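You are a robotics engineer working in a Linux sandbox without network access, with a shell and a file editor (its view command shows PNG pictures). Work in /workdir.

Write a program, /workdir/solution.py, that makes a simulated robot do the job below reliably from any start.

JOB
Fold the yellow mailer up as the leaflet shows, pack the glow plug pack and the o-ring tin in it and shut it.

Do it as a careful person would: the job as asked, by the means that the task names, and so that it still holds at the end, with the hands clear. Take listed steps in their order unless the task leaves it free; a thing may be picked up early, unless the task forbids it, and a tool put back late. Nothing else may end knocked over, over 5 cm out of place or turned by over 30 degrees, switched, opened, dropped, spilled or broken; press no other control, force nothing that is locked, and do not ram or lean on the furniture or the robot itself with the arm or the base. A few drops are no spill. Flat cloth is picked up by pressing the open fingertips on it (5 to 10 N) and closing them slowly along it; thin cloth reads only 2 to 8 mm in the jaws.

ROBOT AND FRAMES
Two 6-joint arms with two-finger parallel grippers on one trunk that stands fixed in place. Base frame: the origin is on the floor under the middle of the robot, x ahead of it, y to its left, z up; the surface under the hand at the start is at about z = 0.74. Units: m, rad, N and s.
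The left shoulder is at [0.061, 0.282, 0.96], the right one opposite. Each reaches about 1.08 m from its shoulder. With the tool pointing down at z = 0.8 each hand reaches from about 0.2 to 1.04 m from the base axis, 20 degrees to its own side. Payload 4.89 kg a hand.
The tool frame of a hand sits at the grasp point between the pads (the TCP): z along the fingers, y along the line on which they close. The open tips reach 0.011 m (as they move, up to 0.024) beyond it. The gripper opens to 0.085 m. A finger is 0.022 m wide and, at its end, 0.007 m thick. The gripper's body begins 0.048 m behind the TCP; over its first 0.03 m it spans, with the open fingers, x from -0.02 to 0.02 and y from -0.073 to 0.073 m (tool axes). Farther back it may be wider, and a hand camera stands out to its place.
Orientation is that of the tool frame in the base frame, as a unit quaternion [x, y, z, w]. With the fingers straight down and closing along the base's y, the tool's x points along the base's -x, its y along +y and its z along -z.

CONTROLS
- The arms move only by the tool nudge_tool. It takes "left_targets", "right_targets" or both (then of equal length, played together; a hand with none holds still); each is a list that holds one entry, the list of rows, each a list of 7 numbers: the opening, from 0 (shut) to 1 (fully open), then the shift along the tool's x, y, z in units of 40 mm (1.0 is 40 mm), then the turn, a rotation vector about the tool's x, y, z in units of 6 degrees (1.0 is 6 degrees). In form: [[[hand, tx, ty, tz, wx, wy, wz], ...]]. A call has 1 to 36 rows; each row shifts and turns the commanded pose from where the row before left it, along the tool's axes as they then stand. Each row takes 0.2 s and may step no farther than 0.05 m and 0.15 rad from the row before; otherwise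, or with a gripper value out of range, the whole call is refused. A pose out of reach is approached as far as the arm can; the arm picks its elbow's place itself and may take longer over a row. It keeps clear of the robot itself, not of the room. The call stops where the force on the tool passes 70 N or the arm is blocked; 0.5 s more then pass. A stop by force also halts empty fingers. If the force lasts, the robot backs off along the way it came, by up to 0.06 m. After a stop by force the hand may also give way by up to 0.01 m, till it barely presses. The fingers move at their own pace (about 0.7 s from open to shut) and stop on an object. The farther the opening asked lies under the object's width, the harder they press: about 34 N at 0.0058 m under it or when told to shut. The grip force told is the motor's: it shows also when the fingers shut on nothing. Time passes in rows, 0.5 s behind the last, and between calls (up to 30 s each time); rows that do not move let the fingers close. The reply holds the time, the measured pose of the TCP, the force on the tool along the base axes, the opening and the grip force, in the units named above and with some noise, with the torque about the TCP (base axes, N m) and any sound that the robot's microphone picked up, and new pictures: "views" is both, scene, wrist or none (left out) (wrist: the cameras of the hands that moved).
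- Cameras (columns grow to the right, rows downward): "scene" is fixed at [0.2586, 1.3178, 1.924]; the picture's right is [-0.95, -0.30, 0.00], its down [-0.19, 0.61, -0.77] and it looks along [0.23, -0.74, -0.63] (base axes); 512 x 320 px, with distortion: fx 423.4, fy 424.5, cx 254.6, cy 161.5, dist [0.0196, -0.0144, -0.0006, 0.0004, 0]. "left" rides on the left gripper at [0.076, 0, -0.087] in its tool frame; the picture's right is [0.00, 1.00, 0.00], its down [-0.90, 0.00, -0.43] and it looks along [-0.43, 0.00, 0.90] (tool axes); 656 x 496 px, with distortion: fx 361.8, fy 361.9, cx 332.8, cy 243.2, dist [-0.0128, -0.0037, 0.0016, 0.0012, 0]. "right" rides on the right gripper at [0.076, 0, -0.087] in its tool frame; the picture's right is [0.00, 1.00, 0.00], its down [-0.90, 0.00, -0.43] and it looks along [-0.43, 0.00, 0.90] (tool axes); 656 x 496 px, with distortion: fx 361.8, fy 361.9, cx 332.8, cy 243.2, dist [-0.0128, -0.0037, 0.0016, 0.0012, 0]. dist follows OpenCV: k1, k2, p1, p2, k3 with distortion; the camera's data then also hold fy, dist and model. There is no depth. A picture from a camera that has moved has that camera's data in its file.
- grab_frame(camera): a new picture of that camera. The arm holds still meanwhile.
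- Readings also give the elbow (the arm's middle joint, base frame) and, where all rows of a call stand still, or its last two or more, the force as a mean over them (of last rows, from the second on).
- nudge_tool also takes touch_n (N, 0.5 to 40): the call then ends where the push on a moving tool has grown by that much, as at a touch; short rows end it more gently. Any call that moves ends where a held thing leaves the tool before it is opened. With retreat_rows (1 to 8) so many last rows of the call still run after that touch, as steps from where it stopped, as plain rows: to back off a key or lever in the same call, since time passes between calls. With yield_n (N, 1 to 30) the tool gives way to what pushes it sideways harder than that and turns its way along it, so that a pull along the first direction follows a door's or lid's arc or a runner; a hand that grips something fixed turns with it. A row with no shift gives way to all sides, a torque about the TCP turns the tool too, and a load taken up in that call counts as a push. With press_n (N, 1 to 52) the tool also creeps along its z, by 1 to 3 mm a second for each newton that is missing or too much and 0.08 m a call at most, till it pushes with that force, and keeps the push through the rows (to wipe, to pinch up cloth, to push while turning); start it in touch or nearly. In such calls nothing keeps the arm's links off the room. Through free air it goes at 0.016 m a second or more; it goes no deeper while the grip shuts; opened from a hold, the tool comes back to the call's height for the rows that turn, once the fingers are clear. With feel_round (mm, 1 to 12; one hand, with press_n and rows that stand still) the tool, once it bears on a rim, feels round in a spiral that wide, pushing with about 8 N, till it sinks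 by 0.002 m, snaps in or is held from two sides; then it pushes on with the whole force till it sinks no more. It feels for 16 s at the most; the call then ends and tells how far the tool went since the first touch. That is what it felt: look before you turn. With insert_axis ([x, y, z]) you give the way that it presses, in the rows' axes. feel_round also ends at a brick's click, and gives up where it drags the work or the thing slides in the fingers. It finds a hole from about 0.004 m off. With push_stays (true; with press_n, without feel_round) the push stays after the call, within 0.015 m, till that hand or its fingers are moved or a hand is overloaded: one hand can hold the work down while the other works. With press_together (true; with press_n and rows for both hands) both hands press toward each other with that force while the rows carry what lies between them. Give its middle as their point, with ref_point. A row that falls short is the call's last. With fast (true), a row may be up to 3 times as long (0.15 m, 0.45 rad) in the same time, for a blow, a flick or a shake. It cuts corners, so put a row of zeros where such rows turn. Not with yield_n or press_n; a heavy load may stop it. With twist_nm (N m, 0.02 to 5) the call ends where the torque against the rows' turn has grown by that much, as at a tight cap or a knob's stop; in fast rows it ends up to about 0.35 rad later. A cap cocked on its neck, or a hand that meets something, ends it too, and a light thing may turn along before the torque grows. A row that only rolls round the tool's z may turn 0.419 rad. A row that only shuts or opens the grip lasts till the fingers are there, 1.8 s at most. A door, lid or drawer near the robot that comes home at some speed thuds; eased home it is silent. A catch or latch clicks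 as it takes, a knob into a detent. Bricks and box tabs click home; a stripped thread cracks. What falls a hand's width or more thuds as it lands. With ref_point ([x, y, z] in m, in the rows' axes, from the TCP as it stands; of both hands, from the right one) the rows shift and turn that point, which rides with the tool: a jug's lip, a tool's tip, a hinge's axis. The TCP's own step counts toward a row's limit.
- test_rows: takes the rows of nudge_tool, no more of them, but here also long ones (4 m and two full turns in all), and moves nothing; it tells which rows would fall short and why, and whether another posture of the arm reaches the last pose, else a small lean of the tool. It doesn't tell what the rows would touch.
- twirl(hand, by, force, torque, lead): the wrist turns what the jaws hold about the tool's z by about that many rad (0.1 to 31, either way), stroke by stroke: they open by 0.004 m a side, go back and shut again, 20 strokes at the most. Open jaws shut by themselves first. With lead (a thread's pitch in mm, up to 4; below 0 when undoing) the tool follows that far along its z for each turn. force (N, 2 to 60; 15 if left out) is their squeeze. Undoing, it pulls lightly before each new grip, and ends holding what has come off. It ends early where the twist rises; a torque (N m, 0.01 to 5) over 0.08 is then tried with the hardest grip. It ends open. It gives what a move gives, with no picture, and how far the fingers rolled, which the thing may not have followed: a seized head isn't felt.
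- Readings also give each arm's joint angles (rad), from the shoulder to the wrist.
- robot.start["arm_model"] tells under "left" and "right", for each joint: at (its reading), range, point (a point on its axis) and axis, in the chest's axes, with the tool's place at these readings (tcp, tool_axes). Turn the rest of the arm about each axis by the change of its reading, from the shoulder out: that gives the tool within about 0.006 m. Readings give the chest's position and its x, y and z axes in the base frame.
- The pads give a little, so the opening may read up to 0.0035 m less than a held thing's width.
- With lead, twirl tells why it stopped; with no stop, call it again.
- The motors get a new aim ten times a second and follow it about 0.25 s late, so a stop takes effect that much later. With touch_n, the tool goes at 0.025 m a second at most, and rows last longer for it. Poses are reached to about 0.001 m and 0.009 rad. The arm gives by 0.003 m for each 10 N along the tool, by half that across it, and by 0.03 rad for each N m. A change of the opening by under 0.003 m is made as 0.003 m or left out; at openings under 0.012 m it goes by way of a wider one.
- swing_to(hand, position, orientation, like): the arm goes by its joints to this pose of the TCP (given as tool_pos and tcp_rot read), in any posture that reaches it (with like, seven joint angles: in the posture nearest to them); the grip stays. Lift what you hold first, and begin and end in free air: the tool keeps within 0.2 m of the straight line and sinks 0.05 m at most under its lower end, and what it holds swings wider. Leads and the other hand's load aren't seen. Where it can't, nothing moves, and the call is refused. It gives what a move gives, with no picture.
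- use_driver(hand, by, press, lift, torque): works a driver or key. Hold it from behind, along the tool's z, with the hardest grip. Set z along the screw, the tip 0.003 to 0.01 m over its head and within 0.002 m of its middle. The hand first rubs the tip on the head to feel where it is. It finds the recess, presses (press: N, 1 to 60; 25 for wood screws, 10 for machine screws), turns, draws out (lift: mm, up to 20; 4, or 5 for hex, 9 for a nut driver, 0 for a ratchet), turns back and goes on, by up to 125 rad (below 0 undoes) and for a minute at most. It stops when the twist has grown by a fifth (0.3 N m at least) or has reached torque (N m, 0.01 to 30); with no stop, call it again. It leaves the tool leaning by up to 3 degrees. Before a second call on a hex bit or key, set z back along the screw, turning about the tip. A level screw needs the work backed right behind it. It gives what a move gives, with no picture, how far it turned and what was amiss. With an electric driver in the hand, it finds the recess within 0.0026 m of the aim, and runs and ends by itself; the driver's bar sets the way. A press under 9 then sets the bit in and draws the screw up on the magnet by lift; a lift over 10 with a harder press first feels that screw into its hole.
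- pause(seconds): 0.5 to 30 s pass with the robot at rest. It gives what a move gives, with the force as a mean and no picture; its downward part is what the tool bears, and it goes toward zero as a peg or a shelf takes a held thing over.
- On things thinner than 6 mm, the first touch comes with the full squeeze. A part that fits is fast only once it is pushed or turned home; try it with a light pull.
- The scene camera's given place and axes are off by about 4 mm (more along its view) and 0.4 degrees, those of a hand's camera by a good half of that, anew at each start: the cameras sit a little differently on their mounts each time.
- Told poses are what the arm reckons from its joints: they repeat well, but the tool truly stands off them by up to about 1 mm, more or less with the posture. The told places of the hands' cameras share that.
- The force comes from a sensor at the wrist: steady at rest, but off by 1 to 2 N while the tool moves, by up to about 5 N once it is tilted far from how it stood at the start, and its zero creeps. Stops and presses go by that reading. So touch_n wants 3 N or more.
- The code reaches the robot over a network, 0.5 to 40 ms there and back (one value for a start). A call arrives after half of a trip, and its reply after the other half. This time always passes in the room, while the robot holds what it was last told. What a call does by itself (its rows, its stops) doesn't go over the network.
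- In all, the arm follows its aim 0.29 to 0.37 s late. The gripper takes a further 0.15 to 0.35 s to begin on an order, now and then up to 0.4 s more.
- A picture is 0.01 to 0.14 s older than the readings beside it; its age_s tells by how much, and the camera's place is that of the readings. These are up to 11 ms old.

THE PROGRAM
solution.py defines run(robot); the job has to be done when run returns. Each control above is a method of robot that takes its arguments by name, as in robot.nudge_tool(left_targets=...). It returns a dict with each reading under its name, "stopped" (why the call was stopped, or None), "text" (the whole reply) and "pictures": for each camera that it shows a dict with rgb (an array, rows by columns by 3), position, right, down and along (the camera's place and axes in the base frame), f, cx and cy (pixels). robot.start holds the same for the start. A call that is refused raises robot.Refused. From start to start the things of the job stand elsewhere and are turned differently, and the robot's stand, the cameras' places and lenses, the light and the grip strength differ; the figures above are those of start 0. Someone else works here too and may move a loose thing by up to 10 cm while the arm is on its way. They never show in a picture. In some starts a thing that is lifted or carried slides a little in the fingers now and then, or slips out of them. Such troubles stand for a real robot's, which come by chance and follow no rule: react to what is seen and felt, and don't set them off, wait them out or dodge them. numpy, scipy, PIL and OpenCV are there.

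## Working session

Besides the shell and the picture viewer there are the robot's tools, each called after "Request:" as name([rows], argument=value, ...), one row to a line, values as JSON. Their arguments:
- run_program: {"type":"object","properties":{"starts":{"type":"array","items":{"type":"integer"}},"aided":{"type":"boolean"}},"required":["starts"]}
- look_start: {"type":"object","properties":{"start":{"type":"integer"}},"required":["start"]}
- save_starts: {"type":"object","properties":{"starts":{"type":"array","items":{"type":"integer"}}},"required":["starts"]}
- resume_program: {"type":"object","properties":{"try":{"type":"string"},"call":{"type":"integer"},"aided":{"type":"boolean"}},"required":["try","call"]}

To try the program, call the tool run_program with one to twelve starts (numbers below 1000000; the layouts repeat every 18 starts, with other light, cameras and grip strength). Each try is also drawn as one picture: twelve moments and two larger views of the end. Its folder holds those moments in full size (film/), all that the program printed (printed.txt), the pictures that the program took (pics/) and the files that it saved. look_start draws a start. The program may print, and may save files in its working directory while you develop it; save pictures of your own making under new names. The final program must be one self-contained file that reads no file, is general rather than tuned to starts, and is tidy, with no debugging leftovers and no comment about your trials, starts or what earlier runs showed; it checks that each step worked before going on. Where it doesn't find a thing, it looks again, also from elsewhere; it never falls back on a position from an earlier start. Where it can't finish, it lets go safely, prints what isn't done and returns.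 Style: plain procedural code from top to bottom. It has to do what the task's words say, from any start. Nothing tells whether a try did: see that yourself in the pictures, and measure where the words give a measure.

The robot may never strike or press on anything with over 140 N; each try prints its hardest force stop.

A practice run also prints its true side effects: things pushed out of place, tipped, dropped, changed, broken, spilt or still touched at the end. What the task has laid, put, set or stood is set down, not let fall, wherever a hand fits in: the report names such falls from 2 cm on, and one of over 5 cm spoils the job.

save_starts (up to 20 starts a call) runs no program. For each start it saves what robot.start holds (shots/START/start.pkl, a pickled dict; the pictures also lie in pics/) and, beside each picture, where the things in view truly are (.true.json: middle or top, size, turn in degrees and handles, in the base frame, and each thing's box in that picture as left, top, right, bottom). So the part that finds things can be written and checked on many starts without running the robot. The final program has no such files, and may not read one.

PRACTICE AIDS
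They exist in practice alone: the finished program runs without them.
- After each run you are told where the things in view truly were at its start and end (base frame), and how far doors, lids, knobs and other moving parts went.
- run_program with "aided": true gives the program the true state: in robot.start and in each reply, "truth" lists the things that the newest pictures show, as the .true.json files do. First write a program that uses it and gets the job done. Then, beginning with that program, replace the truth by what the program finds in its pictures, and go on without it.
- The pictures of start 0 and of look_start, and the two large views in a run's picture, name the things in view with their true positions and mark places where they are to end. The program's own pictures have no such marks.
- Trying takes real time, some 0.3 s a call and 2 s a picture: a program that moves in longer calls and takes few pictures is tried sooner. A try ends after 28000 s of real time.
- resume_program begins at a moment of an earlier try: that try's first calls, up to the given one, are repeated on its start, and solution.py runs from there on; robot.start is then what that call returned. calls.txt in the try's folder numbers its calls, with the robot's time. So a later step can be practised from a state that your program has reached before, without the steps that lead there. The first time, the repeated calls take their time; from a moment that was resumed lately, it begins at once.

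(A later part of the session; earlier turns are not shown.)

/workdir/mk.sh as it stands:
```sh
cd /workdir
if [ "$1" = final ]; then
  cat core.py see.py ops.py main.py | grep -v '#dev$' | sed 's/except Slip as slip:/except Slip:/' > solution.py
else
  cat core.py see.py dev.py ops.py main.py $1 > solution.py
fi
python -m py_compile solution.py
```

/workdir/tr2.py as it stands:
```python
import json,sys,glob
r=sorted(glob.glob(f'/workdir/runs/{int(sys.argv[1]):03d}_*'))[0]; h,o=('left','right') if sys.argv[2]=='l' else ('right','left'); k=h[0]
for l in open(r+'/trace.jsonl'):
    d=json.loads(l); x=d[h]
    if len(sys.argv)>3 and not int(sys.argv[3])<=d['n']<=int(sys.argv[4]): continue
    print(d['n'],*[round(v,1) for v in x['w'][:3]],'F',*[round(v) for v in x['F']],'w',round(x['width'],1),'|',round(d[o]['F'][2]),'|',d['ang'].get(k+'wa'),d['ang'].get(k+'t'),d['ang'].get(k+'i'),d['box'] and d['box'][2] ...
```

View /workdir/tmp/inside13.png

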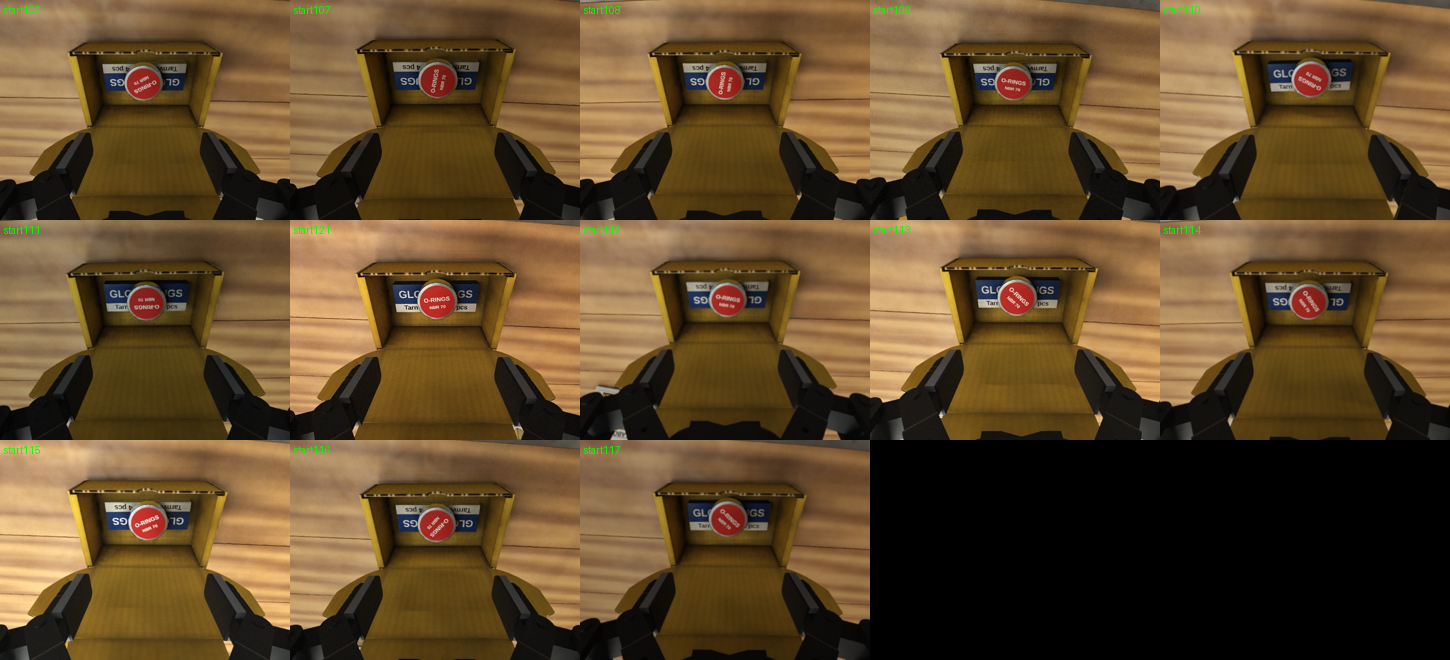

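View /workdir/tmp/slips.png

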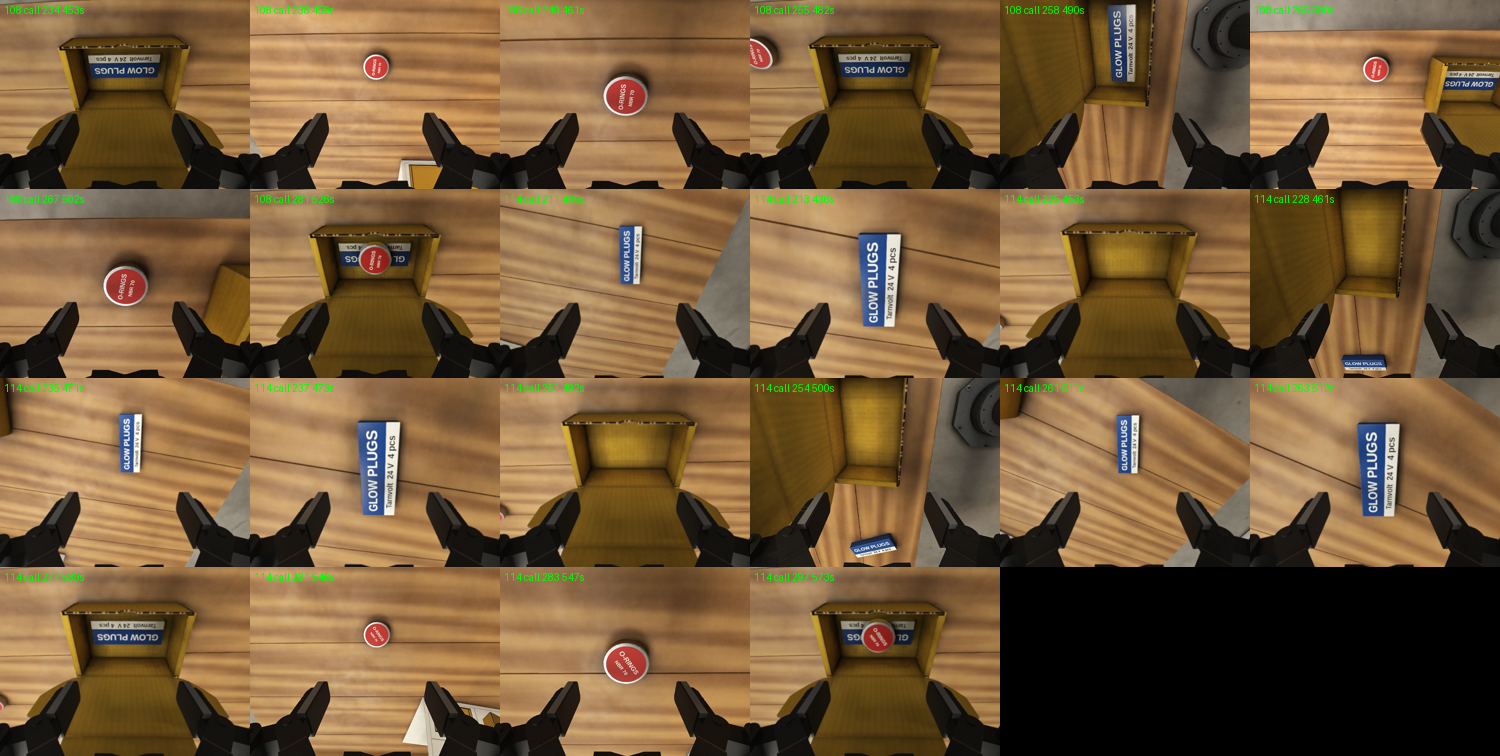

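Request:
run_program(starts=[118,119,120,122,123,5003,77777,424242])

```text
start 118: the program ran to its end; ended at 671 s after 331 calls; force stops 0; side effects: none; picture: runs/054_start118/film.png
truly, at the start (base frame, m): yellow mailer middle [0.808, -0.043, 0.741], turned -175.0 degrees; glow plug pack middle [0.744, 0.255, 0.748], turned -31.0 degrees; yellow mailer inside top [0.809, -0.047, 0.743], turned -175.0 degrees; o-ring tin middle [0.823, -0.404, 0.748], turned -94.0 degrees; yellow mailer right lid wing middle [0.73, -0.211, 0.741], turned to 0.0 degrees (shut 90.0, open 0.0); yellow mailer right back ear middle [0.714, -0.132, 0.741], turned to 0.0 degrees (shut 90.0, open 0.0); yellow mailer tuck flap middle [0.83, -0.278, 0.741], turned to -0.0 degrees (shut 90.0, open 0.0); yellow mailer lid middle [0.823, -0.203, 0.741], turned to -0.0 degrees (shut 90.0, open 0.0); yellow mailer right inner wall middle [0.631, -0.059, 0.741], turned to -0.0 degrees (shut 90.0, open 0.0); yellow mailer right wall top middle [0.663, -0.056, 0.741], turned to -0.0 degrees (shut 90.0, open 0.0); yellow mailer right outer wall middle [0.696, -0.053, 0.741], turned to -0.0 degrees (shut 90.0, open 0.0); yellow mailer back wall middle [0.816, -0.124, 0.741], turned to -0.0 degrees (shut 90.0, open 0.0); yellow mailer right front ear middle [0.699, 0.027, 0.741], turned to -0.0 degrees (shut 90.0, open 0.0); yellow mailer front wall middle [0.801, 0.037, 0.741], turned to 0.0 degrees (shut 90.0, open 0.0); yellow mailer left lid wing middle [0.916, -0.194, 0.741], turned to 0.0 degrees (shut 90.0, open 0.0); yellow mailer left back ear middle [0.918, -0.113, 0.741], turned to 0.0 degrees (shut 90.0, open 0.0)
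truly, at the end (base frame, m): yellow mailer left wall top middle [0.668, 0.083, 0.8], turned to 93.4 degrees (shut 90.0, open 0.0); yellow mailer right wall top middle [0.665, -0.077, 0.8], turned to 93.2 degrees (shut 90.0, open 0.0); yellow mailer left outer wall middle [0.668, 0.086, 0.771], turned to 89.5 degrees (shut 90.0, open 0.0); yellow mailer left lid wing middle [0.669, 0.075, 0.777], turned to 89.0 degrees (shut 90.0, open 0.0); yellow mailer right outer wall middle [0.665, -0.081, 0.771], turned to 89.5 degrees (shut 90.0, open 0.0); yellow mailer right lid wing middle [0.667, -0.07, 0.777], turned to 89.0 degrees (shut 90.0, open 0.0); yellow mailer left inner wall middle [0.668, 0.079, 0.771], turned to 85.9 degrees (shut 90.0, open 0.0); yellow mailer right inner wall middle [0.665, -0.074, 0.771], turned to 86.0 degrees (shut 90.0, open 0.0); yellow mailer lid middle [0.667, 0.003, 0.798], turned to 91.5 degrees (shut 90.0, open 0.0); yellow mailer front wall middle [0.615, 0.004, 0.771], turned to 89.4 degrees (shut 90.0, open 0.0); yellow mailer tuck flap middle [0.618, 0.004, 0.77], turned to 88.1 degrees (shut 90.0, open 0.0); yellow mailer back wall middle [0.718, 0.002, 0.771], turned to 91.0 degrees (shut 90.0, open 0.0)
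truly, parts that move: yellow mailer right lid wing turns from 90 (shut) to 0 (open) degrees: 0 at the start, 0 to 150.2 on the way, 89 at the end; yellow mailer right back ear turns from 90 (shut) to 0 (open) degrees: 0 at the start, -2.3 to 143.7 on the way, 89.5 at the end; yellow mailer tuck flap turns from 90 (shut) to 0 (open) degrees: -0 at the start, -0.1 to 116.9 on the way, 88.1 at the end; yellow mailer lid turns from 90 (shut) to 0 (open) degrees: -0 at the start, -5.2 to 91.5 on the way, 91.5 at the end; yellow mailer right inner wall turns from 90 (shut) to 0 (open) degrees: -0 at the start, -0 to 103.3 on the way, 86 at the end; yellow mailer right wall top turns from 90 (shut) to 0 (open) degrees: -0 at the start, -0 to 99 on the way, 93.2 at the end; yellow mailer right outer wall turns from 90 (shut) to 0 (open) degrees: -0 at the start, -0 to 90.4 on the way, 89.5 at the end; yellow mailer back wall turns from 90 (shut) to 0 (open) degrees: -0 at the start, -0.1 to 135.6 on the way, 91 at the end
The mailer is folded, packed and shut.

start 119: the program ran to its end; ended at 654 s after 330 calls; force stops 0; side effects: none; picture: runs/054_start119/film.png
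truly, at the start (base frame, m): yellow mailer middle [0.614, 0.056, 0.741], turned -108.0 degrees; glow plug pack middle [0.672, 0.321, 0.748], turned 4.0 degrees; yellow mailer inside top [0.618, 0.055, 0.743], turned -108.0 degrees; o-ring tin middle [0.578, -0.255, 0.748], turned 176.0 degrees; yellow mailer right inner wall middle [0.56, -0.113, 0.741], turned to -0.0 degrees (shut 90.0, open 0.0); yellow mailer left inner wall middle [0.668, 0.226, 0.741], turned to -0.0 degrees (shut 90.0, open 0.0); yellow mailer left front ear middle [0.569, 0.178, 0.741], turned to -0.0 degrees (shut 90.0, open 0.0); yellow mailer right wall top middle [0.57, -0.083, 0.741], turned to -0.0 degrees (shut 90.0, open 0.0); yellow mailer left wall top middle [0.658, 0.196, 0.741], turned to -0.0 degrees (shut 90.0, open 0.0); yellow mailer right back ear middle [0.659, -0.065, 0.741], turned to 0.0 degrees (shut 90.0, open 0.0); yellow mailer left outer wall middle [0.648, 0.164, 0.741], turned to -0.0 degrees (shut 90.0, open 0.0); yellow mailer right outer wall middle [0.58, -0.051, 0.741], turned to -0.0 degrees (shut 90.0, open 0.0); yellow mailer right lid wing middle [0.739, -0.081, 0.741], turned to 0.0 degrees (shut 90.0, open 0.0); yellow mailer right front ear middle [0.507, -0.017, 0.741], turned to -0.0 degrees (shut 90.0, open 0.0); yellow mailer left back ear middle [0.721, 0.13, 0.741], turned to 0.0 degrees (shut 90.0, open 0.0); yellow mailer front wall middle [0.537, 0.081, 0.741], turned to 0.0 degrees (shut 90.0, open 0.0)
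truly, at the end (base frame, m): yellow mailer left wall top middle [0.614, 0.088, 0.801], turned to 87.3 degrees (shut 90.0, open 0.0); yellow mailer right wall top middle [0.61, -0.073, 0.8], turned to 93.5 degrees (shut 90.0, open 0.0); yellow mailer right outer wall middle [0.61, -0.076, 0.771], turned to 89.5 degrees (shut 90.0, open 0.0); yellow mailer left outer wall middle [0.614, 0.091, 0.771], turned to 89.5 degrees (shut 90.0, open 0.0); yellow mailer right lid wing middle [0.611, -0.065, 0.777], turned to 88.9 degrees (shut 90.0, open 0.0); yellow mailer left lid wing middle [0.615, 0.08, 0.777], turned to 89.0 degrees (shut 90.0, open 0.0); yellow mailer left inner wall middle [0.614, 0.084, 0.772], turned to 92.0 degrees (shut 90.0, open 0.0); yellow mailer right inner wall middle [0.61, -0.069, 0.771], turned to 85.8 degrees (shut 90.0, open 0.0); yellow mailer lid middle [0.612, 0.007, 0.798], turned to 91.1 degrees (shut 90.0, open 0.0); yellow mailer front wall middle [0.56, 0.009, 0.771], turned to 89.3 degrees (shut 90.0, open 0.0); yellow mailer tuck flap middle [0.563, 0.009, 0.771], turned to 88.4 degrees (shut 90.0, open 0.0); yellow mailer back wall middle [0.663, 0.006, 0.771], turned to 91.2 degrees (shut 90.0, open 0.0)
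truly, parts that move: yellow mailer right inner wall turns from 90 (shut) to 0 (open) degrees: -0 at the start, -0 to 108.7 on the way, 85.8 at the end; yellow mailer left inner wall turns from 90 (shut) to 0 (open) degrees: -0 at the start, -0 to 111.2 on the way, 92 at the end; yellow mailer left front ear turns from 90 (shut) to 0 (open) degrees: -0 at the start, -2.6 to 146 on the way, 89.4 at the end; yellow mailer right wall top turns from 90 (shut) to 0 (open) degrees: -0 at the start, -0 to 99.1 on the way, 93.5 at the end; yellow mailer left wall top turns from 90 (shut) to 0 (open) degrees: -0 at the start, -0 to 89.3 on the way, 87.3 at the end; yellow mailer right back ear turns from 90 (shut) to 0 (open) degrees: 0 at the start, -0.4 to 146.4 on the way, 89.4 at the end; yellow mailer left outer wall turns from 90 (shut) to 0 (open) degrees: -0 at the start, -0 to 90.4 on the way, 89.5 at the end; yellow mailer right outer wall turns from 90 (shut) to 0 (open) degrees: -0 at the start, -0 to 90.4 on the way, 89.5 at the end
The mailer is folded, packed and shut.

start 120: the program ran to its end; ended at 671 s after 336 calls; force stops 0; side effects: none; picture: runs/054_start120/film.png
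truly, at the start (base frame, m): yellow mailer middle [0.615, 0.136, 0.741], turned -170.0 degrees; glow plug pack middle [0.583, 0.387, 0.748], turned -159.0 degrees; yellow mailer inside top [0.616, 0.132, 0.743], turned -170.0 degrees; o-ring tin middle [0.73, -0.175, 0.748], turned -130.0 degrees; yellow mailer right lid wing middle [0.552, -0.039, 0.741], turned to 0.0 degrees (shut 90.0, open 0.0); yellow mailer tuck flap middle [0.657, -0.096, 0.741], turned to -0.0 degrees (shut 90.0, open 0.0); yellow mailer lid middle [0.644, -0.022, 0.741], turned to -0.0 degrees (shut 90.0, open 0.0); yellow mailer right back ear middle [0.528, 0.039, 0.741], turned to 0.0 degrees (shut 90.0, open 0.0); yellow mailer back wall middle [0.629, 0.056, 0.741], turned to -0.0 degrees (shut 90.0, open 0.0); yellow mailer left lid wing middle [0.736, -0.005, 0.741], turned to 0.0 degrees (shut 90.0, open 0.0); yellow mailer right front ear middle [0.5, 0.196, 0.741], turned to -0.0 degrees (shut 90.0, open 0.0); yellow mailer front wall middle [0.6, 0.215, 0.741], turned to 0.0 degrees (shut 90.0, open 0.0); yellow mailer right wall top middle [0.471, 0.11, 0.741], turned to -0.0 degrees (shut 90.0, open 0.0); yellow mailer right outer wall middle [0.504, 0.116, 0.741], turned to -0.0 degrees (shut 90.0, open 0.0); yellow mailer right inner wall middle [0.44, 0.104, 0.741], turned to -0.0 degrees (shut 90.0, open 0.0); yellow mailer left back ear middle [0.73, 0.076, 0.741], turned to 0.0 degrees (shut 90.0, open 0.0)
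truly, at the end (base frame, m): yellow mailer left wall top middle [0.563, 0.088, 0.801], turned to 83.5 degrees (shut 90.0, open 0.0); yellow mailer right wall top middle [0.559, -0.072, 0.801], turned to 85.0 degrees (shut 90.0, open 0.0); yellow mailer left outer wall middle [0.563, 0.091, 0.771], turned to 89.6 degrees (shut 90.0, open 0.0); yellow mailer right outer wall middle [0.559, -0.076, 0.771], turned to 89.5 degrees (shut 90.0, open 0.0); yellow mailer left lid wing middle [0.564, 0.08, 0.777], turned to 89.0 degrees (shut 90.0, open 0.0); yellow mailer right lid wing middle [0.56, -0.065, 0.777], turned to 89.0 degrees (shut 90.0, open 0.0); yellow mailer left inner wall middle [0.563, 0.084, 0.773], turned to 95.8 degrees (shut 90.0, open 0.0); yellow mailer right inner wall middle [0.559, -0.069, 0.772], turned to 94.3 degrees (shut 90.0, open 0.0); yellow mailer lid middle [0.562, 0.008, 0.799], turned to 91.0 degrees (shut 90.0, open 0.0); yellow mailer tuck flap middle [0.512, 0.009, 0.771], turned to 88.6 degrees (shut 90.0, open 0.0); yellow mailer front wall middle [0.509, 0.009, 0.771], turned to 89.3 degrees (shut 90.0, open 0.0); yellow mailer back wall middle [0.612, 0.006, 0.771], turned to 91.0 degrees (shut 90.0, open 0.0)
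truly, parts that move: yellow mailer right lid wing turns from 90 (shut) to 0 (open) degrees: 0 at the start, 0 to 150.4 on the way, 89 at the end; yellow mailer tuck flap turns from 90 (shut) to 0 (open) degrees: -0 at the start, -0 to 115.7 on the way, 88.6 at the end; yellow mailer lid turns from 90 (shut) to 0 (open) degrees: -0 at the start, -3.9 to 91 on the way, 91 at the end; yellow mailer right back ear turns from 90 (shut) to 0 (open) degrees: 0 at the start, -0.9 to 146 on the way, 89.4 at the end; yellow mailer back wall turns from 90 (shut) to 0 (open) degrees: -0 at the start, -0.1 to 134.7 on the way, 91 at the end; yellow mailer left lid wing turns from 90 (shut) to 0 (open) degrees: 0 at the start, 0 to 147.5 on the way, 89 at the end; yellow mailer right front ear turns from 90 (shut) to 0 (open) degrees: -0 at the start, -8.1 to 146 on the way, 89.4 at the end; yellow mailer front wall turns from 90 (shut) to 0 (open) degrees: 0 at the start, -2.5 to 138.7 on the way, 89.3 at the end
The mailer is folded, packed and shut.

start 122: the program ran to its end; ended at 679 s after 351 calls; force stops 0; side effects: none; picture: runs/054_start122/film.png
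truly, at the start (base frame, m): yellow mailer middle [0.748, 0.013, 0.741], turned 119.0 degrees; glow plug pack middle [0.623, 0.302, 0.748], turned -10.0 degrees; yellow mailer inside top [0.745, 0.011, 0.743], turned 119.0 degrees; o-ring tin middle [0.782, -0.321, 0.748], turned -117.0 degrees; yellow mailer left lid wing middle [0.654, -0.147, 0.741], turned to 0.0 degrees (shut 90.0, open 0.0); yellow mailer tuck flap middle [0.542, -0.103, 0.741], turned to -0.0 degrees (shut 90.0, open 0.0); yellow mailer lid middle [0.608, -0.066, 0.741], turned to -0.0 degrees (shut 90.0, open 0.0); yellow mailer left back ear middle [0.729, -0.115, 0.741], turned to 0.0 degrees (shut 90.0, open 0.0); yellow mailer right inner wall middle [0.661, 0.168, 0.741], turned to -0.0 degrees (shut 90.0, open 0.0); yellow mailer right wall top middle [0.676, 0.14, 0.741], turned to -0.0 degrees (shut 90.0, open 0.0); yellow mailer right back ear middle [0.628, 0.063, 0.741], turned to 0.0 degrees (shut 90.0, open 0.0); yellow mailer right lid wing middle [0.562, 0.015, 0.741], turned to 0.0 degrees (shut 90.0, open 0.0); yellow mailer right outer wall middle [0.692, 0.111, 0.741], turned to -0.0 degrees (shut 90.0, open 0.0); yellow mailer back wall middle [0.677, -0.027, 0.741], turned to -0.0 degrees (shut 90.0, open 0.0); yellow mailer left inner wall middle [0.835, -0.142, 0.741], turned to -0.0 degrees (shut 90.0, open 0.0); yellow mailer left wall top middle [0.82, -0.114, 0.741], turned to -0.0 degrees (shut 90.0, open 0.0)
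truly, at the end (base frame, m): yellow mailer right wall top middle [0.615, -0.082, 0.8], turned to 93.6 degrees (shut 90.0, open 0.0); yellow mailer left wall top middle [0.614, 0.079, 0.8], turned to 93.4 degrees (shut 90.0, open 0.0); yellow mailer right outer wall middle [0.615, -0.085, 0.771], turned to 89.5 degrees (shut 90.0, open 0.0); yellow mailer right lid wing middle [0.616, -0.074, 0.777], turned to 89.0 degrees (shut 90.0, open 0.0); yellow mailer left outer wall middle [0.614, 0.082, 0.771], turned to 89.5 degrees (shut 90.0, open 0.0); yellow mailer left lid wing middle [0.615, 0.071, 0.777], turned to 89.0 degrees (shut 90.0, open 0.0); yellow mailer right inner wall middle [0.615, -0.078, 0.771], turned to 85.7 degrees (shut 90.0, open 0.0); yellow mailer left inner wall middle [0.614, 0.075, 0.771], turned to 85.9 degrees (shut 90.0, open 0.0); yellow mailer lid middle [0.615, -0.001, 0.798], turned to 91.3 degrees (shut 90.0, open 0.0); yellow mailer front wall middle [0.562, -0.002, 0.771], turned to 89.3 degrees (shut 90.0, open 0.0); yellow mailer tuck flap middle [0.565, -0.002, 0.77], turned to 88.3 degrees (shut 90.0, open 0.0); yellow mailer back wall middle [0.665, -0.001, 0.771], turned to 91.2 degrees (shut 90.0, open 0.0)
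truly, parts that move: yellow mailer left lid wing turns from 90 (shut) to 0 (open) degrees: 0 at the start, 0 to 146.9 on the way, 89 at the end; yellow mailer tuck flap turns from 90 (shut) to 0 (open) degrees: -0 at the start, -0.1 to 116.4 on the way, 88.3 at the end; yellow mailer lid turns from 90 (shut) to 0 (open) degrees: -0 at the start, -5.3 to 91.3 on the way, 91.3 at the end; yellow mailer left back ear turns from 90 (shut) to 0 (open) degrees: 0 at the start, -1.7 to 147.4 on the way, 89.5 at the end; yellow mailer right inner wall turns from 90 (shut) to 0 (open) degrees: -0 at the start, -0 to 108.3 on the way, 85.7 at the end; yellow mailer right wall top turns from 90 (shut) to 0 (open) degrees: -0 at the start, -0 to 99 on the way, 93.6 at the end; yellow mailer right back ear turns from 90 (shut) to 0 (open) degrees: 0 at the start, -1.7 to 144.5 on the way, 89.5 at the end; yellow mailer right lid wing turns from 90 (shut) to 0 (open) degrees: 0 at the start, 0 to 149.6 on the way, 89 at the end
The mailer is folded, packed and shut.

start 123: the program ran to its end; ended at 716 s after 348 calls; force stops 0; side effects: none; picture: runs/054_start123/film.png
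truly, at the start (base frame, m): yellow mailer middle [0.759, 0.137, 0.741], turned 86.0 degrees; glow plug pack middle [0.665, 0.439, 0.748], turned 56.0 degrees; yellow mailer inside top [0.755, 0.137, 0.743], turned 86.0 degrees; o-ring tin middle [0.697, -0.168, 0.748], turned 117.0 degrees; yellow mailer right lid wing middle [0.606, 0.241, 0.741], turned to 0.0 degrees (shut 90.0, open 0.0); yellow mailer tuck flap middle [0.524, 0.153, 0.741], turned to -0.0 degrees (shut 90.0, open 0.0); yellow mailer right back ear middle [0.687, 0.245, 0.741], turned to 0.0 degrees (shut 90.0, open 0.0); yellow mailer left lid wing middle [0.593, 0.055, 0.741], turned to 0.0 degrees (shut 90.0, open 0.0); yellow mailer lid middle [0.599, 0.148, 0.741], turned to -0.0 degrees (shut 90.0, open 0.0); yellow mailer left back ear middle [0.673, 0.04, 0.741], turned to 0.0 degrees (shut 90.0, open 0.0); yellow mailer left inner wall middle [0.747, -0.041, 0.741], turned to -0.0 degrees (shut 90.0, open 0.0); yellow mailer right inner wall middle [0.772, 0.314, 0.741], turned to -0.0 degrees (shut 90.0, open 0.0); yellow mailer left wall top middle [0.749, -0.009, 0.741], turned to -0.0 degrees (shut 90.0, open 0.0); yellow mailer right wall top middle [0.77, 0.282, 0.741], turned to -0.0 degrees (shut 90.0, open 0.0); yellow mailer left outer wall middle [0.751, 0.024, 0.741], turned to -0.0 degrees (shut 90.0, open 0.0); yellow mailer right outer wall middle [0.767, 0.249, 0.741], turned to -0.0 degrees (shut 90.0, open 0.0)
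truly, at the end (base frame, m): yellow mailer left wall top middle [0.555, 0.081, 0.801], turned to 86.1 degrees (shut 90.0, open 0.0); yellow mailer right wall top middle [0.566, -0.079, 0.8], turned to 93.3 degrees (shut 90.0, open 0.0); yellow mailer left outer wall middle [0.555, 0.084, 0.771], turned to 89.5 degrees (shut 90.0, open 0.0); yellow mailer left lid wing middle [0.557, 0.073, 0.777], turned to 89.0 degrees (shut 90.0, open 0.0); yellow mailer left inner wall middle [0.555, 0.077, 0.772], turned to 93.1 degrees (shut 90.0, open 0.0); yellow mailer right outer wall middle [0.566, -0.082, 0.771], turned to 89.5 degrees (shut 90.0, open 0.0); yellow mailer right lid wing middle [0.566, -0.071, 0.777], turned to 88.9 degrees (shut 90.0, open 0.0); yellow mailer right inner wall middle [0.566, -0.075, 0.771], turned to 86.0 degrees (shut 90.0, open 0.0); yellow mailer lid middle [0.561, 0.001, 0.799], turned to 91.1 degrees (shut 90.0, open 0.0); yellow mailer front wall middle [0.509, -0.003, 0.771], turned to 89.3 degrees (shut 90.0, open 0.0); yellow mailer tuck flap middle [0.512, -0.002, 0.771], turned to 88.5 degrees (shut 90.0, open 0.0); yellow mailer back wall middle [0.611, 0.004, 0.771], turned to 91.2 degrees (shut 90.0, open 0.0)
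truly, parts that move: yellow mailer right lid wing turns from 90 (shut) to 0 (open) degrees: 0 at the start, 0 to 148.5 on the way, 88.9 at the end; yellow mailer tuck flap turns from 90 (shut) to 0 (open) degrees: -0 at the start, -0 to 115.1 on the way, 88.5 at the end; yellow mailer right back ear turns from 90 (shut) to 0 (open) degrees: 0 at the start, -2.3 to 145.8 on the way, 89.5 at the end; yellow mailer left lid wing turns from 90 (shut) to 0 (open) degrees: 0 at the start, 0 to 149.5 on the way, 89 at the end; yellow mailer lid turns from 90 (shut) to 0 (open) degrees: -0 at the start, -3 to 91.1 on the way, 91.1 at the end; yellow mailer left back ear turns from 90 (shut) to 0 (open) degrees: 0 at the start, -2.3 to 146 on the way, 89.5 at the end; yellow mailer left inner wall turns from 90 (shut) to 0 (open) degrees: -0 at the start, -0 to 110.6 on the way, 93.1 at the end; yellow mailer right inner wall turns from 90 (shut) to 0 (open) degrees: -0 at the start, -0 to 109.2 on the way, 86 at the end
The mailer is folded, packed and shut.

start 5003: the program ran to its end; ended at 710 s after 347 calls; force stops 0; side effects: none; picture: runs/054_start5003/film.png
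truly, at the start (base frame, m): yellow mailer middle [0.659, -0.109, 0.741], turned 70.0 degrees; glow plug pack middle [0.712, 0.124, 0.748], turned -15.0 degrees; yellow mailer inside top [0.656, -0.108, 0.743], turned 70.0 degrees; o-ring tin middle [0.657, -0.434, 0.748], turned 169.0 degrees; yellow mailer left inner wall middle [0.598, -0.276, 0.741], turned to -0.0 degrees (shut 90.0, open 0.0); yellow mailer left front ear middle [0.698, -0.233, 0.741], turned to -0.0 degrees (shut 90.0, open 0.0); yellow mailer left wall top middle [0.609, -0.246, 0.741], turned to -0.0 degrees (shut 90.0, open 0.0); yellow mailer left outer wall middle [0.62, -0.215, 0.741], turned to -0.0 degrees (shut 90.0, open 0.0); yellow mailer right lid wing middle [0.541, 0.035, 0.741], turned to 0.0 degrees (shut 90.0, open 0.0); yellow mailer right back ear middle [0.62, 0.015, 0.741], turned to 0.0 degrees (shut 90.0, open 0.0); yellow mailer right inner wall middle [0.721, 0.058, 0.741], turned to -0.0 degrees (shut 90.0, open 0.0); yellow mailer right wall top middle [0.71, 0.028, 0.741], turned to -0.0 degrees (shut 90.0, open 0.0); yellow mailer left back ear middle [0.549, -0.177, 0.741], turned to 0.0 degrees (shut 90.0, open 0.0); yellow mailer right outer wall middle [0.699, -0.003, 0.741], turned to -0.0 degrees (shut 90.0, open 0.0); yellow mailer front wall middle [0.735, -0.137, 0.741], turned to 0.0 degrees (shut 90.0, open 0.0); yellow mailer lid middle [0.509, -0.053, 0.741], turned to -0.0 degrees (shut 90.0, open 0.0)
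truly, at the end (base frame, m): yellow mailer right wall top middle [0.562, -0.074, 0.8], turned to 94.8 degrees (shut 90.0, open 0.0); yellow mailer left wall top middle [0.56, 0.086, 0.8], turned to 92.6 degrees (shut 90.0, open 0.0); yellow mailer right outer wall middle [0.562, -0.078, 0.771], turned to 89.6 degrees (shut 90.0, open 0.0); yellow mailer right lid wing middle [0.563, -0.067, 0.777], turned to 88.9 degrees (shut 90.0, open 0.0); yellow mailer left outer wall middle [0.56, 0.089, 0.771], turned to 89.5 degrees (shut 90.0, open 0.0); yellow mailer left lid wing middle [0.561, 0.078, 0.777], turned to 88.9 degrees (shut 90.0, open 0.0); yellow mailer right inner wall middle [0.562, -0.071, 0.771], turned to 84.5 degrees (shut 90.0, open 0.0); yellow mailer left inner wall middle [0.56, 0.082, 0.772], turned to 86.7 degrees (shut 90.0, open 0.0); yellow mailer lid middle [0.561, 0.006, 0.799], turned to 90.8 degrees (shut 90.0, open 0.0); yellow mailer tuck flap middle [0.512, 0.005, 0.771], turned to 88.8 degrees (shut 90.0, open 0.0); yellow mailer front wall middle [0.509, 0.005, 0.771], turned to 89.3 degrees (shut 90.0, open 0.0); yellow mailer back wall middle [0.612, 0.006, 0.771], turned to 91.1 degrees (shut 90.0, open 0.0)
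truly, parts that move: yellow mailer left inner wall turns from 90 (shut) to 0 (open) degrees: -0 at the start, -0 to 108.7 on the way, 86.7 at the end; yellow mailer left front ear turns from 90 (shut) to 0 (open) degrees: -0 at the start, -8.1 to 146.8 on the way, 89.4 at the end; yellow mailer left wall top turns from 90 (shut) to 0 (open) degrees: -0 at the start, -0 to 94.8 on the way, 92.6 at the end; yellow mailer left outer wall turns from 90 (shut) to 0 (open) degrees: -0 at the start, -0 to 90.3 on the way, 89.5 at the end; yellow mailer right lid wing turns from 90 (shut) to 0 (open) degrees: 0 at the start, 0 to 149.6 on the way, 88.9 at the end; yellow mailer right back ear turns from 90 (shut) to 0 (open) degrees: 0 at the start, -1.4 to 145.5 on the way, 89.5 at the end; yellow mailer right inner wall turns from 90 (shut) to 0 (open) degrees: -0 at the start, -0 to 103.5 on the way, 84.5 at the end; yellow mailer right wall top turns from 90 (shut) to 0 (open) degrees: -0 at the start, -0 to 98.9 on the way, 94.8 at the end
The mailer is folded, packed and shut.

start 77777: the program ran to its end; ended at 697 s after 349 calls; force stops 0; side effects: none; picture: runs/054_start77777/film.png
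truly, at the start (base frame, m): yellow mailer middle [0.659, -0.109, 0.741], turned 70.0 degrees; glow plug pack middle [0.712, 0.124, 0.748], turned -15.0 degrees; yellow mailer inside top [0.656, -0.107, 0.743], turned 70.0 degrees; o-ring tin middle [0.657, -0.434, 0.748], turned 169.0 degrees; yellow mailer left inner wall middle [0.598, -0.275, 0.741], turned to -0.0 degrees (shut 90.0, open 0.0); yellow mailer left wall top middle [0.609, -0.245, 0.741], turned to -0.0 degrees (shut 90.0, open 0.0); yellow mailer left outer wall middle [0.62, -0.215, 0.741], turned to -0.0 degrees (shut 90.0, open 0.0); yellow mailer left front ear middle [0.699, -0.232, 0.741], turned to -0.0 degrees (shut 90.0, open 0.0); yellow mailer right lid wing middle [0.541, 0.035, 0.741], turned to 0.0 degrees (shut 90.0, open 0.0); yellow mailer left back ear middle [0.549, -0.177, 0.741], turned to 0.0 degrees (shut 90.0, open 0.0); yellow mailer right back ear middle [0.62, 0.015, 0.741], turned to 0.0 degrees (shut 90.0, open 0.0); yellow mailer right inner wall middle [0.721, 0.058, 0.741], turned to -0.0 degrees (shut 90.0, open 0.0); yellow mailer right wall top middle [0.71, 0.028, 0.741], turned to -0.0 degrees (shut 90.0, open 0.0); yellow mailer right outer wall middle [0.699, -0.003, 0.741], turned to -0.0 degrees (shut 90.0, open 0.0); yellow mailer lid middle [0.509, -0.053, 0.741], turned to -0.0 degrees (shut 90.0, open 0.0); yellow mailer front wall middle [0.735, -0.137, 0.741], turned to 0.0 degrees (shut 90.0, open 0.0)
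truly, at the end (base frame, m): yellow mailer left wall top middle [0.556, 0.084, 0.8], turned to 93.5 degrees (shut 90.0, open 0.0); yellow mailer right wall top middle [0.569, -0.076, 0.8], turned to 93.0 degrees (shut 90.0, open 0.0); yellow mailer left lid wing middle [0.558, 0.076, 0.778], turned to 88.9 degrees (shut 90.0, open 0.0); yellow mailer left outer wall middle [0.556, 0.087, 0.771], turned to 89.5 degrees (shut 90.0, open 0.0); yellow mailer right lid wing middle [0.569, -0.068, 0.778], turned to 88.9 degrees (shut 90.0, open 0.0); yellow mailer right outer wall middle [0.569, -0.079, 0.771], turned to 89.5 degrees (shut 90.0, open 0.0); yellow mailer left inner wall middle [0.557, 0.08, 0.771], turned to 85.8 degrees (shut 90.0, open 0.0); yellow mailer right inner wall middle [0.569, -0.072, 0.771], turned to 86.3 degrees (shut 90.0, open 0.0); yellow mailer lid middle [0.563, 0.004, 0.799], turned to 90.5 degrees (shut 90.0, open 0.0); yellow mailer tuck flap middle [0.514, 0.0, 0.772], turned to 89.1 degrees (shut 90.0, open 0.0); yellow mailer front wall middle [0.511, 0.0, 0.771], turned to 89.3 degrees (shut 90.0, open 0.0); yellow mailer back wall middle [0.613, 0.008, 0.771], turned to 91.1 degrees (shut 90.0, open 0.0)
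truly, parts that move: yellow mailer left inner wall turns from 90 (shut) to 0 (open) degrees: -0 at the start, -0 to 107.2 on the way, 85.8 at the end; yellow mailer left wall top turns from 90 (shut) to 0 (open) degrees: -0 at the start, -0 to 94.9 on the way, 93.5 at the end; yellow mailer left outer wall turns from 90 (shut) to 0 (open) degrees: -0 at the start, -0 to 90.4 on the way, 89.5 at the end; yellow mailer left front ear turns from 90 (shut) to 0 (open) degrees: -0 at the start, -10.1 to 146.5 on the way, 89.4 at the end; yellow mailer right lid wing turns from 90 (shut) to 0 (open) degrees: 0 at the start, 0 to 149.6 on the way, 88.9 at the end; yellow mailer left back ear turns from 90 (shut) to 0 (open) degrees: 0 at the start, -3.4 to 148.1 on the way, 89.5 at the end; yellow mailer right back ear turns from 90 (shut) to 0 (open) degrees: 0 at the start, -3.4 to 144.3 on the way, 89.5 at the end; yellow mailer right inner wall turns from 90 (shut) to 0 (open) degrees: -0 at the start, -0 to 103.2 on the way, 86.3 at the end
The mailer is folded, packed and shut.

start 424242: the program ran to its end; ended at 658 s after 321 calls; force stops 0; side effects: none; picture: runs/054_start424242/film.png
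truly, at the start (base frame, m): yellow mailer middle [0.666, 0.014, 0.741], turned -103.0 degrees; glow plug pack middle [0.641, 0.406, 0.748], turned -94.0 degrees; yellow mailer inside top [0.67, 0.013, 0.743], turned -103.0 degrees; o-ring tin middle [0.667, -0.319, 0.748], turned 173.0 degrees; yellow mailer right inner wall middle [0.626, -0.159, 0.741], turned to -0.0 degrees (shut 90.0, open 0.0); yellow mailer right wall top middle [0.633, -0.128, 0.741], turned to -0.0 degrees (shut 90.0, open 0.0); yellow mailer right outer wall middle [0.64, -0.096, 0.741], turned to -0.0 degrees (shut 90.0, open 0.0); yellow mailer right back ear middle [0.72, -0.104, 0.741], turned to 0.0 degrees (shut 90.0, open 0.0); yellow mailer left inner wall middle [0.707, 0.187, 0.741], turned to -0.0 degrees (shut 90.0, open 0.0); yellow mailer left front ear middle [0.612, 0.132, 0.741], turned to -0.0 degrees (shut 90.0, open 0.0); yellow mailer left wall top middle [0.699, 0.156, 0.741], turned to -0.0 degrees (shut 90.0, open 0.0); yellow mailer right front ear middle [0.565, -0.067, 0.741], turned to -0.0 degrees (shut 90.0, open 0.0); yellow mailer left outer wall middle [0.692, 0.124, 0.741], turned to -0.0 degrees (shut 90.0, open 0.0); yellow mailer right lid wing middle [0.801, -0.113, 0.741], turned to 0.0 degrees (shut 90.0, open 0.0); yellow mailer left back ear middle [0.767, 0.096, 0.741], turned to 0.0 degrees (shut 90.0, open 0.0); yellow mailer back wall middle [0.745, -0.004, 0.741], turned to -0.0 degrees (shut 90.0, open 0.0)
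truly, at the end (base frame, m): yellow mailer right wall top middle [0.558, -0.074, 0.8], turned to 94.8 degrees (shut 90.0, open 0.0); yellow mailer left wall top middle [0.563, 0.086, 0.8], turned to 93.2 degrees (shut 90.0, open 0.0); yellow mailer right lid wing middle [0.559, -0.067, 0.777], turned to 88.9 degrees (shut 90.0, open 0.0); yellow mailer right outer wall middle [0.558, -0.078, 0.771], turned to 89.6 degrees (shut 90.0, open 0.0); yellow mailer right inner wall middle [0.558, -0.071, 0.771], turned to 84.4 degrees (shut 90.0, open 0.0); yellow mailer left outer wall middle [0.563, 0.089, 0.771], turned to 89.5 degrees (shut 90.0, open 0.0); yellow mailer left lid wing middle [0.564, 0.078, 0.778], turned to 88.9 degrees (shut 90.0, open 0.0); yellow mailer left inner wall middle [0.563, 0.082, 0.771], turned to 86.1 degrees (shut 90.0, open 0.0); yellow mailer lid middle [0.561, 0.006, 0.799], turned to 90.7 degrees (shut 90.0, open 0.0); yellow mailer tuck flap middle [0.512, 0.007, 0.771], turned to 88.9 degrees (shut 90.0, open 0.0); yellow mailer front wall middle [0.509, 0.007, 0.771], turned to 89.3 degrees (shut 90.0, open 0.0); yellow mailer back wall middle [0.611, 0.004, 0.771], turned to 91.1 degrees (shut 90.0, open 0.0)
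truly, parts that move: yellow mailer right inner wall turns from 90 (shut) to 0 (open) degrees: -0 at the start, -0 to 109 on the way, 84.4 at the end; yellow mailer right wall top turns from 90 (shut) to 0 (open) degrees: -0 at the start, -0 to 98.7 on the way, 94.8 at the end; yellow mailer right outer wall turns from 90 (shut) to 0 (open) degrees: -0 at the start, -0 to 90.4 on the way, 89.6 at the end; yellow mailer right back ear turns from 90 (shut) to 0 (open) degrees: 0 at the start, -2.6 to 146 on the way, 89.5 at the end; yellow mailer left inner wall turns from 90 (shut) to 0 (open) degrees: -0 at the start, -0 to 109.2 on the way, 86.1 at the end; yellow mailer left front ear turns from 90 (shut) to 0 (open) degrees: -0 at the start, -10.1 to 145.7 on the way, 89.4 at the end; yellow mailer left wall top turns from 90 (shut) to 0 (open) degrees: -0 at the start, -0 to 94.9 on the way, 93.2 at the end; yellow mailer right front ear turns from 90 (shut) to 0 (open) degrees: -0 at the start, -10.1 to 146.8 on the way, 89.4 at the end
The mailer is folded, packed and shut.
```

```bash
cd /workdir && cmp solution.py final_v2.py && cmp solution.py runs/054_start120/solution.py && echo same; sh mk.sh
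```

```text
same
```

Request:
run_program(starts=[120], aided=true)

```text
start 120: the program ran to its end; ended at 689 s after 352 calls; force stops 0; side effects: none; picture: runs/055_start120/film.png
truly, at the start (base frame, m): yellow mailer middle [0.615, 0.136, 0.741], turned -170.0 degrees; glow plug pack middle [0.583, 0.387, 0.748], turned -159.0 degrees; yellow mailer inside top [0.616, 0.132, 0.743], turned -170.0 degrees; o-ring tin middle [0.73, -0.175, 0.748], turned -130.0 degrees; yellow mailer right lid wing middle [0.552, -0.039, 0.741], turned to 0.0 degrees (shut 90.0, open 0.0); yellow mailer tuck flap middle [0.657, -0.096, 0.741], turned to -0.0 degrees (shut 90.0, open 0.0); yellow mailer lid middle [0.644, -0.022, 0.741], turned to -0.0 degrees (shut 90.0, open 0.0); yellow mailer right back ear middle [0.528, 0.039, 0.741], turned to 0.0 degrees (shut 90.0, open 0.0); yellow mailer back wall middle [0.629, 0.056, 0.741], turned to -0.0 degrees (shut 90.0, open 0.0); yellow mailer left lid wing middle [0.736, -0.005, 0.741], turned to 0.0 degrees (shut 90.0, open 0.0); yellow mailer right front ear middle [0.5, 0.196, 0.741], turned to -0.0 degrees (shut 90.0, open 0.0); yellow mailer front wall middle [0.6, 0.215, 0.741], turned to 0.0 degrees (shut 90.0, open 0.0); yellow mailer right wall top middle [0.471, 0.11, 0.741], turned to -0.0 degrees (shut 90.0, open 0.0); yellow mailer right outer wall middle [0.504, 0.116, 0.741], turned to -0.0 degrees (shut 90.0, open 0.0); yellow mailer right inner wall middle [0.44, 0.104, 0.741], turned to -0.0 degrees (shut 90.0, open 0.0); yellow mailer left back ear middle [0.73, 0.076, 0.741], turned to 0.0 degrees (shut 90.0, open 0.0)
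truly, at the end (base frame, m): yellow mailer right wall top middle [0.562, -0.078, 0.8], turned to 93.7 degrees (shut 90.0, open 0.0); yellow mailer left wall top middle [0.558, 0.082, 0.8], turned to 93.6 degrees (shut 90.0, open 0.0); yellow mailer right outer wall middle [0.562, -0.082, 0.771], turned to 89.5 degrees (shut 90.0, open 0.0); yellow mailer left outer wall middle [0.558, 0.085, 0.771], turned to 89.5 degrees (shut 90.0, open 0.0); yellow mailer right lid wing middle [0.563, -0.07, 0.777], turned to 88.9 degrees (shut 90.0, open 0.0); yellow mailer left lid wing middle [0.559, 0.074, 0.777], turned to 88.9 degrees (shut 90.0, open 0.0); yellow mailer right inner wall middle [0.562, -0.074, 0.771], turned to 85.6 degrees (shut 90.0, open 0.0); yellow mailer left inner wall middle [0.558, 0.078, 0.771], turned to 85.7 degrees (shut 90.0, open 0.0); yellow mailer lid middle [0.56, 0.002, 0.799], turned to 90.8 degrees (shut 90.0, open 0.0); yellow mailer tuck flap middle [0.511, 0.001, 0.771], turned to 88.7 degrees (shut 90.0, open 0.0); yellow mailer front wall middle [0.508, 0.0, 0.771], turned to 89.3 degrees (shut 90.0, open 0.0); yellow mailer back wall middle [0.611, 0.003, 0.771], turned to 91.0 degrees (shut 90.0, open 0.0)
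truly, parts that move: yellow mailer right lid wing turns from 90 (shut) to 0 (open) degrees: 0 at the start, 0 to 148.6 on the way, 88.9 at the end; yellow mailer tuck flap turns from 90 (shut) to 0 (open) degrees: -0 at the start, -0 to 115.5 on the way, 88.7 at the end; yellow mailer lid turns from 90 (shut) to 0 (open) degrees: -0 at the start, -4.4 to 90.8 on the way, 90.8 at the end; yellow mailer right back ear turns from 90 (shut) to 0 (open) degrees: 0 at the start, -1.2 to 144.8 on the way, 89.4 at the end; yellow mailer back wall turns from 90 (shut) to 0 (open) degrees: -0 at the start, -0.2 to 134.9 on the way, 91 at the end; yellow mailer left lid wing turns from 90 (shut) to 0 (open) degrees: 0 at the start, 0 to 149.9 on the way, 88.9 at the end; yellow mailer right front ear turns from 90 (shut) to 0 (open) degrees: -0 at the start, -6.5 to 145.6 on the way, 89.4 at the end; yellow mailer front wall turns from 90 (shut) to 0 (open) degrees: 0 at the start, -2.6 to 137.9 on the way, 89.3 at the end
The mailer is folded, packed and shut.
```

```bash
cd /workdir && cp final_v2.py solution.py; grep -E "pinch|click|pressed|wa=" runs/055_start120/log.txt | cut -c1-150; a=$(grep -m1 "pinch l" runs/055_start120/log.txt | sed 's/\[\([0-9]*\)\].*/\1/'); python tr2.py 55 l $((a-1)) $((a+15)); a=$(grep -m1 "pinch r" runs/055_start120/log.txt | sed 's/\[\([0-9]*\)\].*/\1/'); python tr2.py 55 r $((a-1)) $((a+15))
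```

```text
[173] pinch l:[-79  23  28] F[4.6 2.4 3.8] w9.5 r:[81 29 17] F[-0.7 -1.8 10.5] w2.8 lt=71 li=109 rfe=85
[174] heard click
[182] pressed l:[-79  21  11] F[-0.6  2.5 35.6] w9.5 lt=95 li=86 rfe=85
[191] look 0.86 510 3 -88 lwa=90/90 [ 0.4  0.2 -0.4 -1.1]
[205] pinch r:[81 23 27] F[-1.9 -4.5  4.1] w9.5 l:[-80   4  21] F[-0.1  2.   4.2] w9.5 lt=95 li=86 rt=80 ri=100
[206] heard click
[214] pressed r:[80 20 11] F[ -2.6 -20.2  46.6] w9.5 lt=95 li=86 rt=94 ri=86
[224] look 0.81 558 3 -88 rwa=90/90 [ 1.5  0.1  0.5 -1.1]
172 -73.3 20.4 30.2 F 1 2 0 w 23.2 | 11 | 88.8 88.3 74.6 -88.0
173 -79.3 22.8 28.1 F 5 2 4 w 9.5 | 10 | 89.9 71.1 109.0 -88.0
174 -79.3 23.0 23.6 F 3 3 10 w 9.5 | 10 | 89.7 80.9 99.5 -88.0
175 -79.6 23.0 20.3 F 3 2 10 w 9.5 | 10 | 89.7 81.0 99.4 -88.0
176 -79.2 22.5 17.0 F 2 2 9 w 9.5 | 11 | 89.7 81.2 99.2 -88.0
177 -79.1 22.7 14.6 F 2 2 11 w 9.5 | 10 | 89.7 81.4 99.0 -88.0
178 -79.2 22.5 13.8 F 1 2 16 w 9.5 | 10 | 89.6 85.1 95.3 -88.0
179 -79.4 22.4 13.0 F 1 2 24 w 9.5 | 10 | 89.6 90.6 89.8 -88.0
180 -79.1 22.1 12.4 F 0 2 30 w 9.5 | 10 | 89.6 94.3 86.2 -88.0
181 -79.3 21.4 11.5 F -1 5 36 w 9.5 | 14 | 89.6 94.5 85.9 -88.0
182 -79.3 21.1 11.2 F -1 3 36 w 9.5 | 9 | 89.6 94.8 85.6 -88.0
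183 -79.4 21.0 11.6 F 4 3 3 w 9.5 | 9 | 89.6 94.7 85.7 -88.0
184 -79.6 19.8 13.2 F -1 2 3 w 36.1 | 9 | 89.5 93.5 85.8 -88.0
185 -81.0 -37.2 82.3 F -1 1 1 w 36.1 | 9 | 89.5 93.5 85.8 -88.0
186 -81.0 -36.7 82.2 F -1 1 1 w 36.1 | 5 | 89.5 93.5 85.8 -88.0
187 -81.1 -36.7 82.2 F -1 1 1 w 36.1 | 0 | 89.5 93.5 85.8 -88.0
188 -81.1 -36.7 82.1 F -1 1 1 w 36.1 | 0 | 89.5 93.5 85.8 -88.0
204 73.3 19.7 29.9 F -3 -4 3 w 24.1 | 5 | 89.8 98.6 60.8 -88.0
205 80.8 22.3 26.9 F -2 -5 4 w 9.5 | 4 | 89.7 79.9 100.4 -88.0
206 80.4 22.8 23.3 F -2 -2 11 w 9.5 | 4 | 89.7 80.5 99.9 -88.0
207 80.5 23.0 19.8 F -1 -3 12 w 9.5 | 5 | 89.7 81.0 99.3 -88.0
208 80.7 22.9 16.9 F -2 -1 11 w 9.5 | 4 | 89.7 81.5 98.9 -88.0
209 80.6 23.1 14.8 F -2 -2 13 w 9.5 | 5 | 89.6 82.0 98.4 -88.0
210 80.9 23.0 13.6 F -2 -2 18 w 9.5 | 5 | 89.6 88.0 92.5 -88.0
211 80.3 21.8 12.0 F 0 1 16 w 9.5 | 5 | 89.6 94.2 86.2 -88.0
212 80.5 20.9 11.4 F 0 -6 26 w 9.5 | 2 | 89.6 94.4 86.1 -88.0
213 80.4 20.6 11.2 F -1 -10 37 w 9.5 | 2 | 89.6 94.4 86.0 -88.0
214 80.4 20.3 11.0 F -3 -20 47 w 9.5 | 7 | 89.6 94.3 86.1 -88.0
215 80.7 22.1 12.0 F -1 -6 4 w 9.2 | 3 | 89.6 94.4 86.1 -88.0
216 81.4 22.5 14.4 F -3 -4 6 w 36.4 | 4 | 89.5 93.8 85.5 -88.0
217 81.4 -34.1 80.7 F -1 -1 0 w 36.4 | 4 | 89.5 93.8 85.5 -88.0
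218 81.5 -34.6 81.1 F 0 -1 0 w 36.4 | 8 | 89.5 93.8 85.5 -88.0
219 81.5 -34.6 81.1 F 0 -2 0 w 36.4 | 4 | 89.5 93.8 85.5 -88.0
220 81.5 -34.5 81.0 F -1 -1 0 w 36.4 | 0 | 89.5 93.8 85.5 -89.0
```

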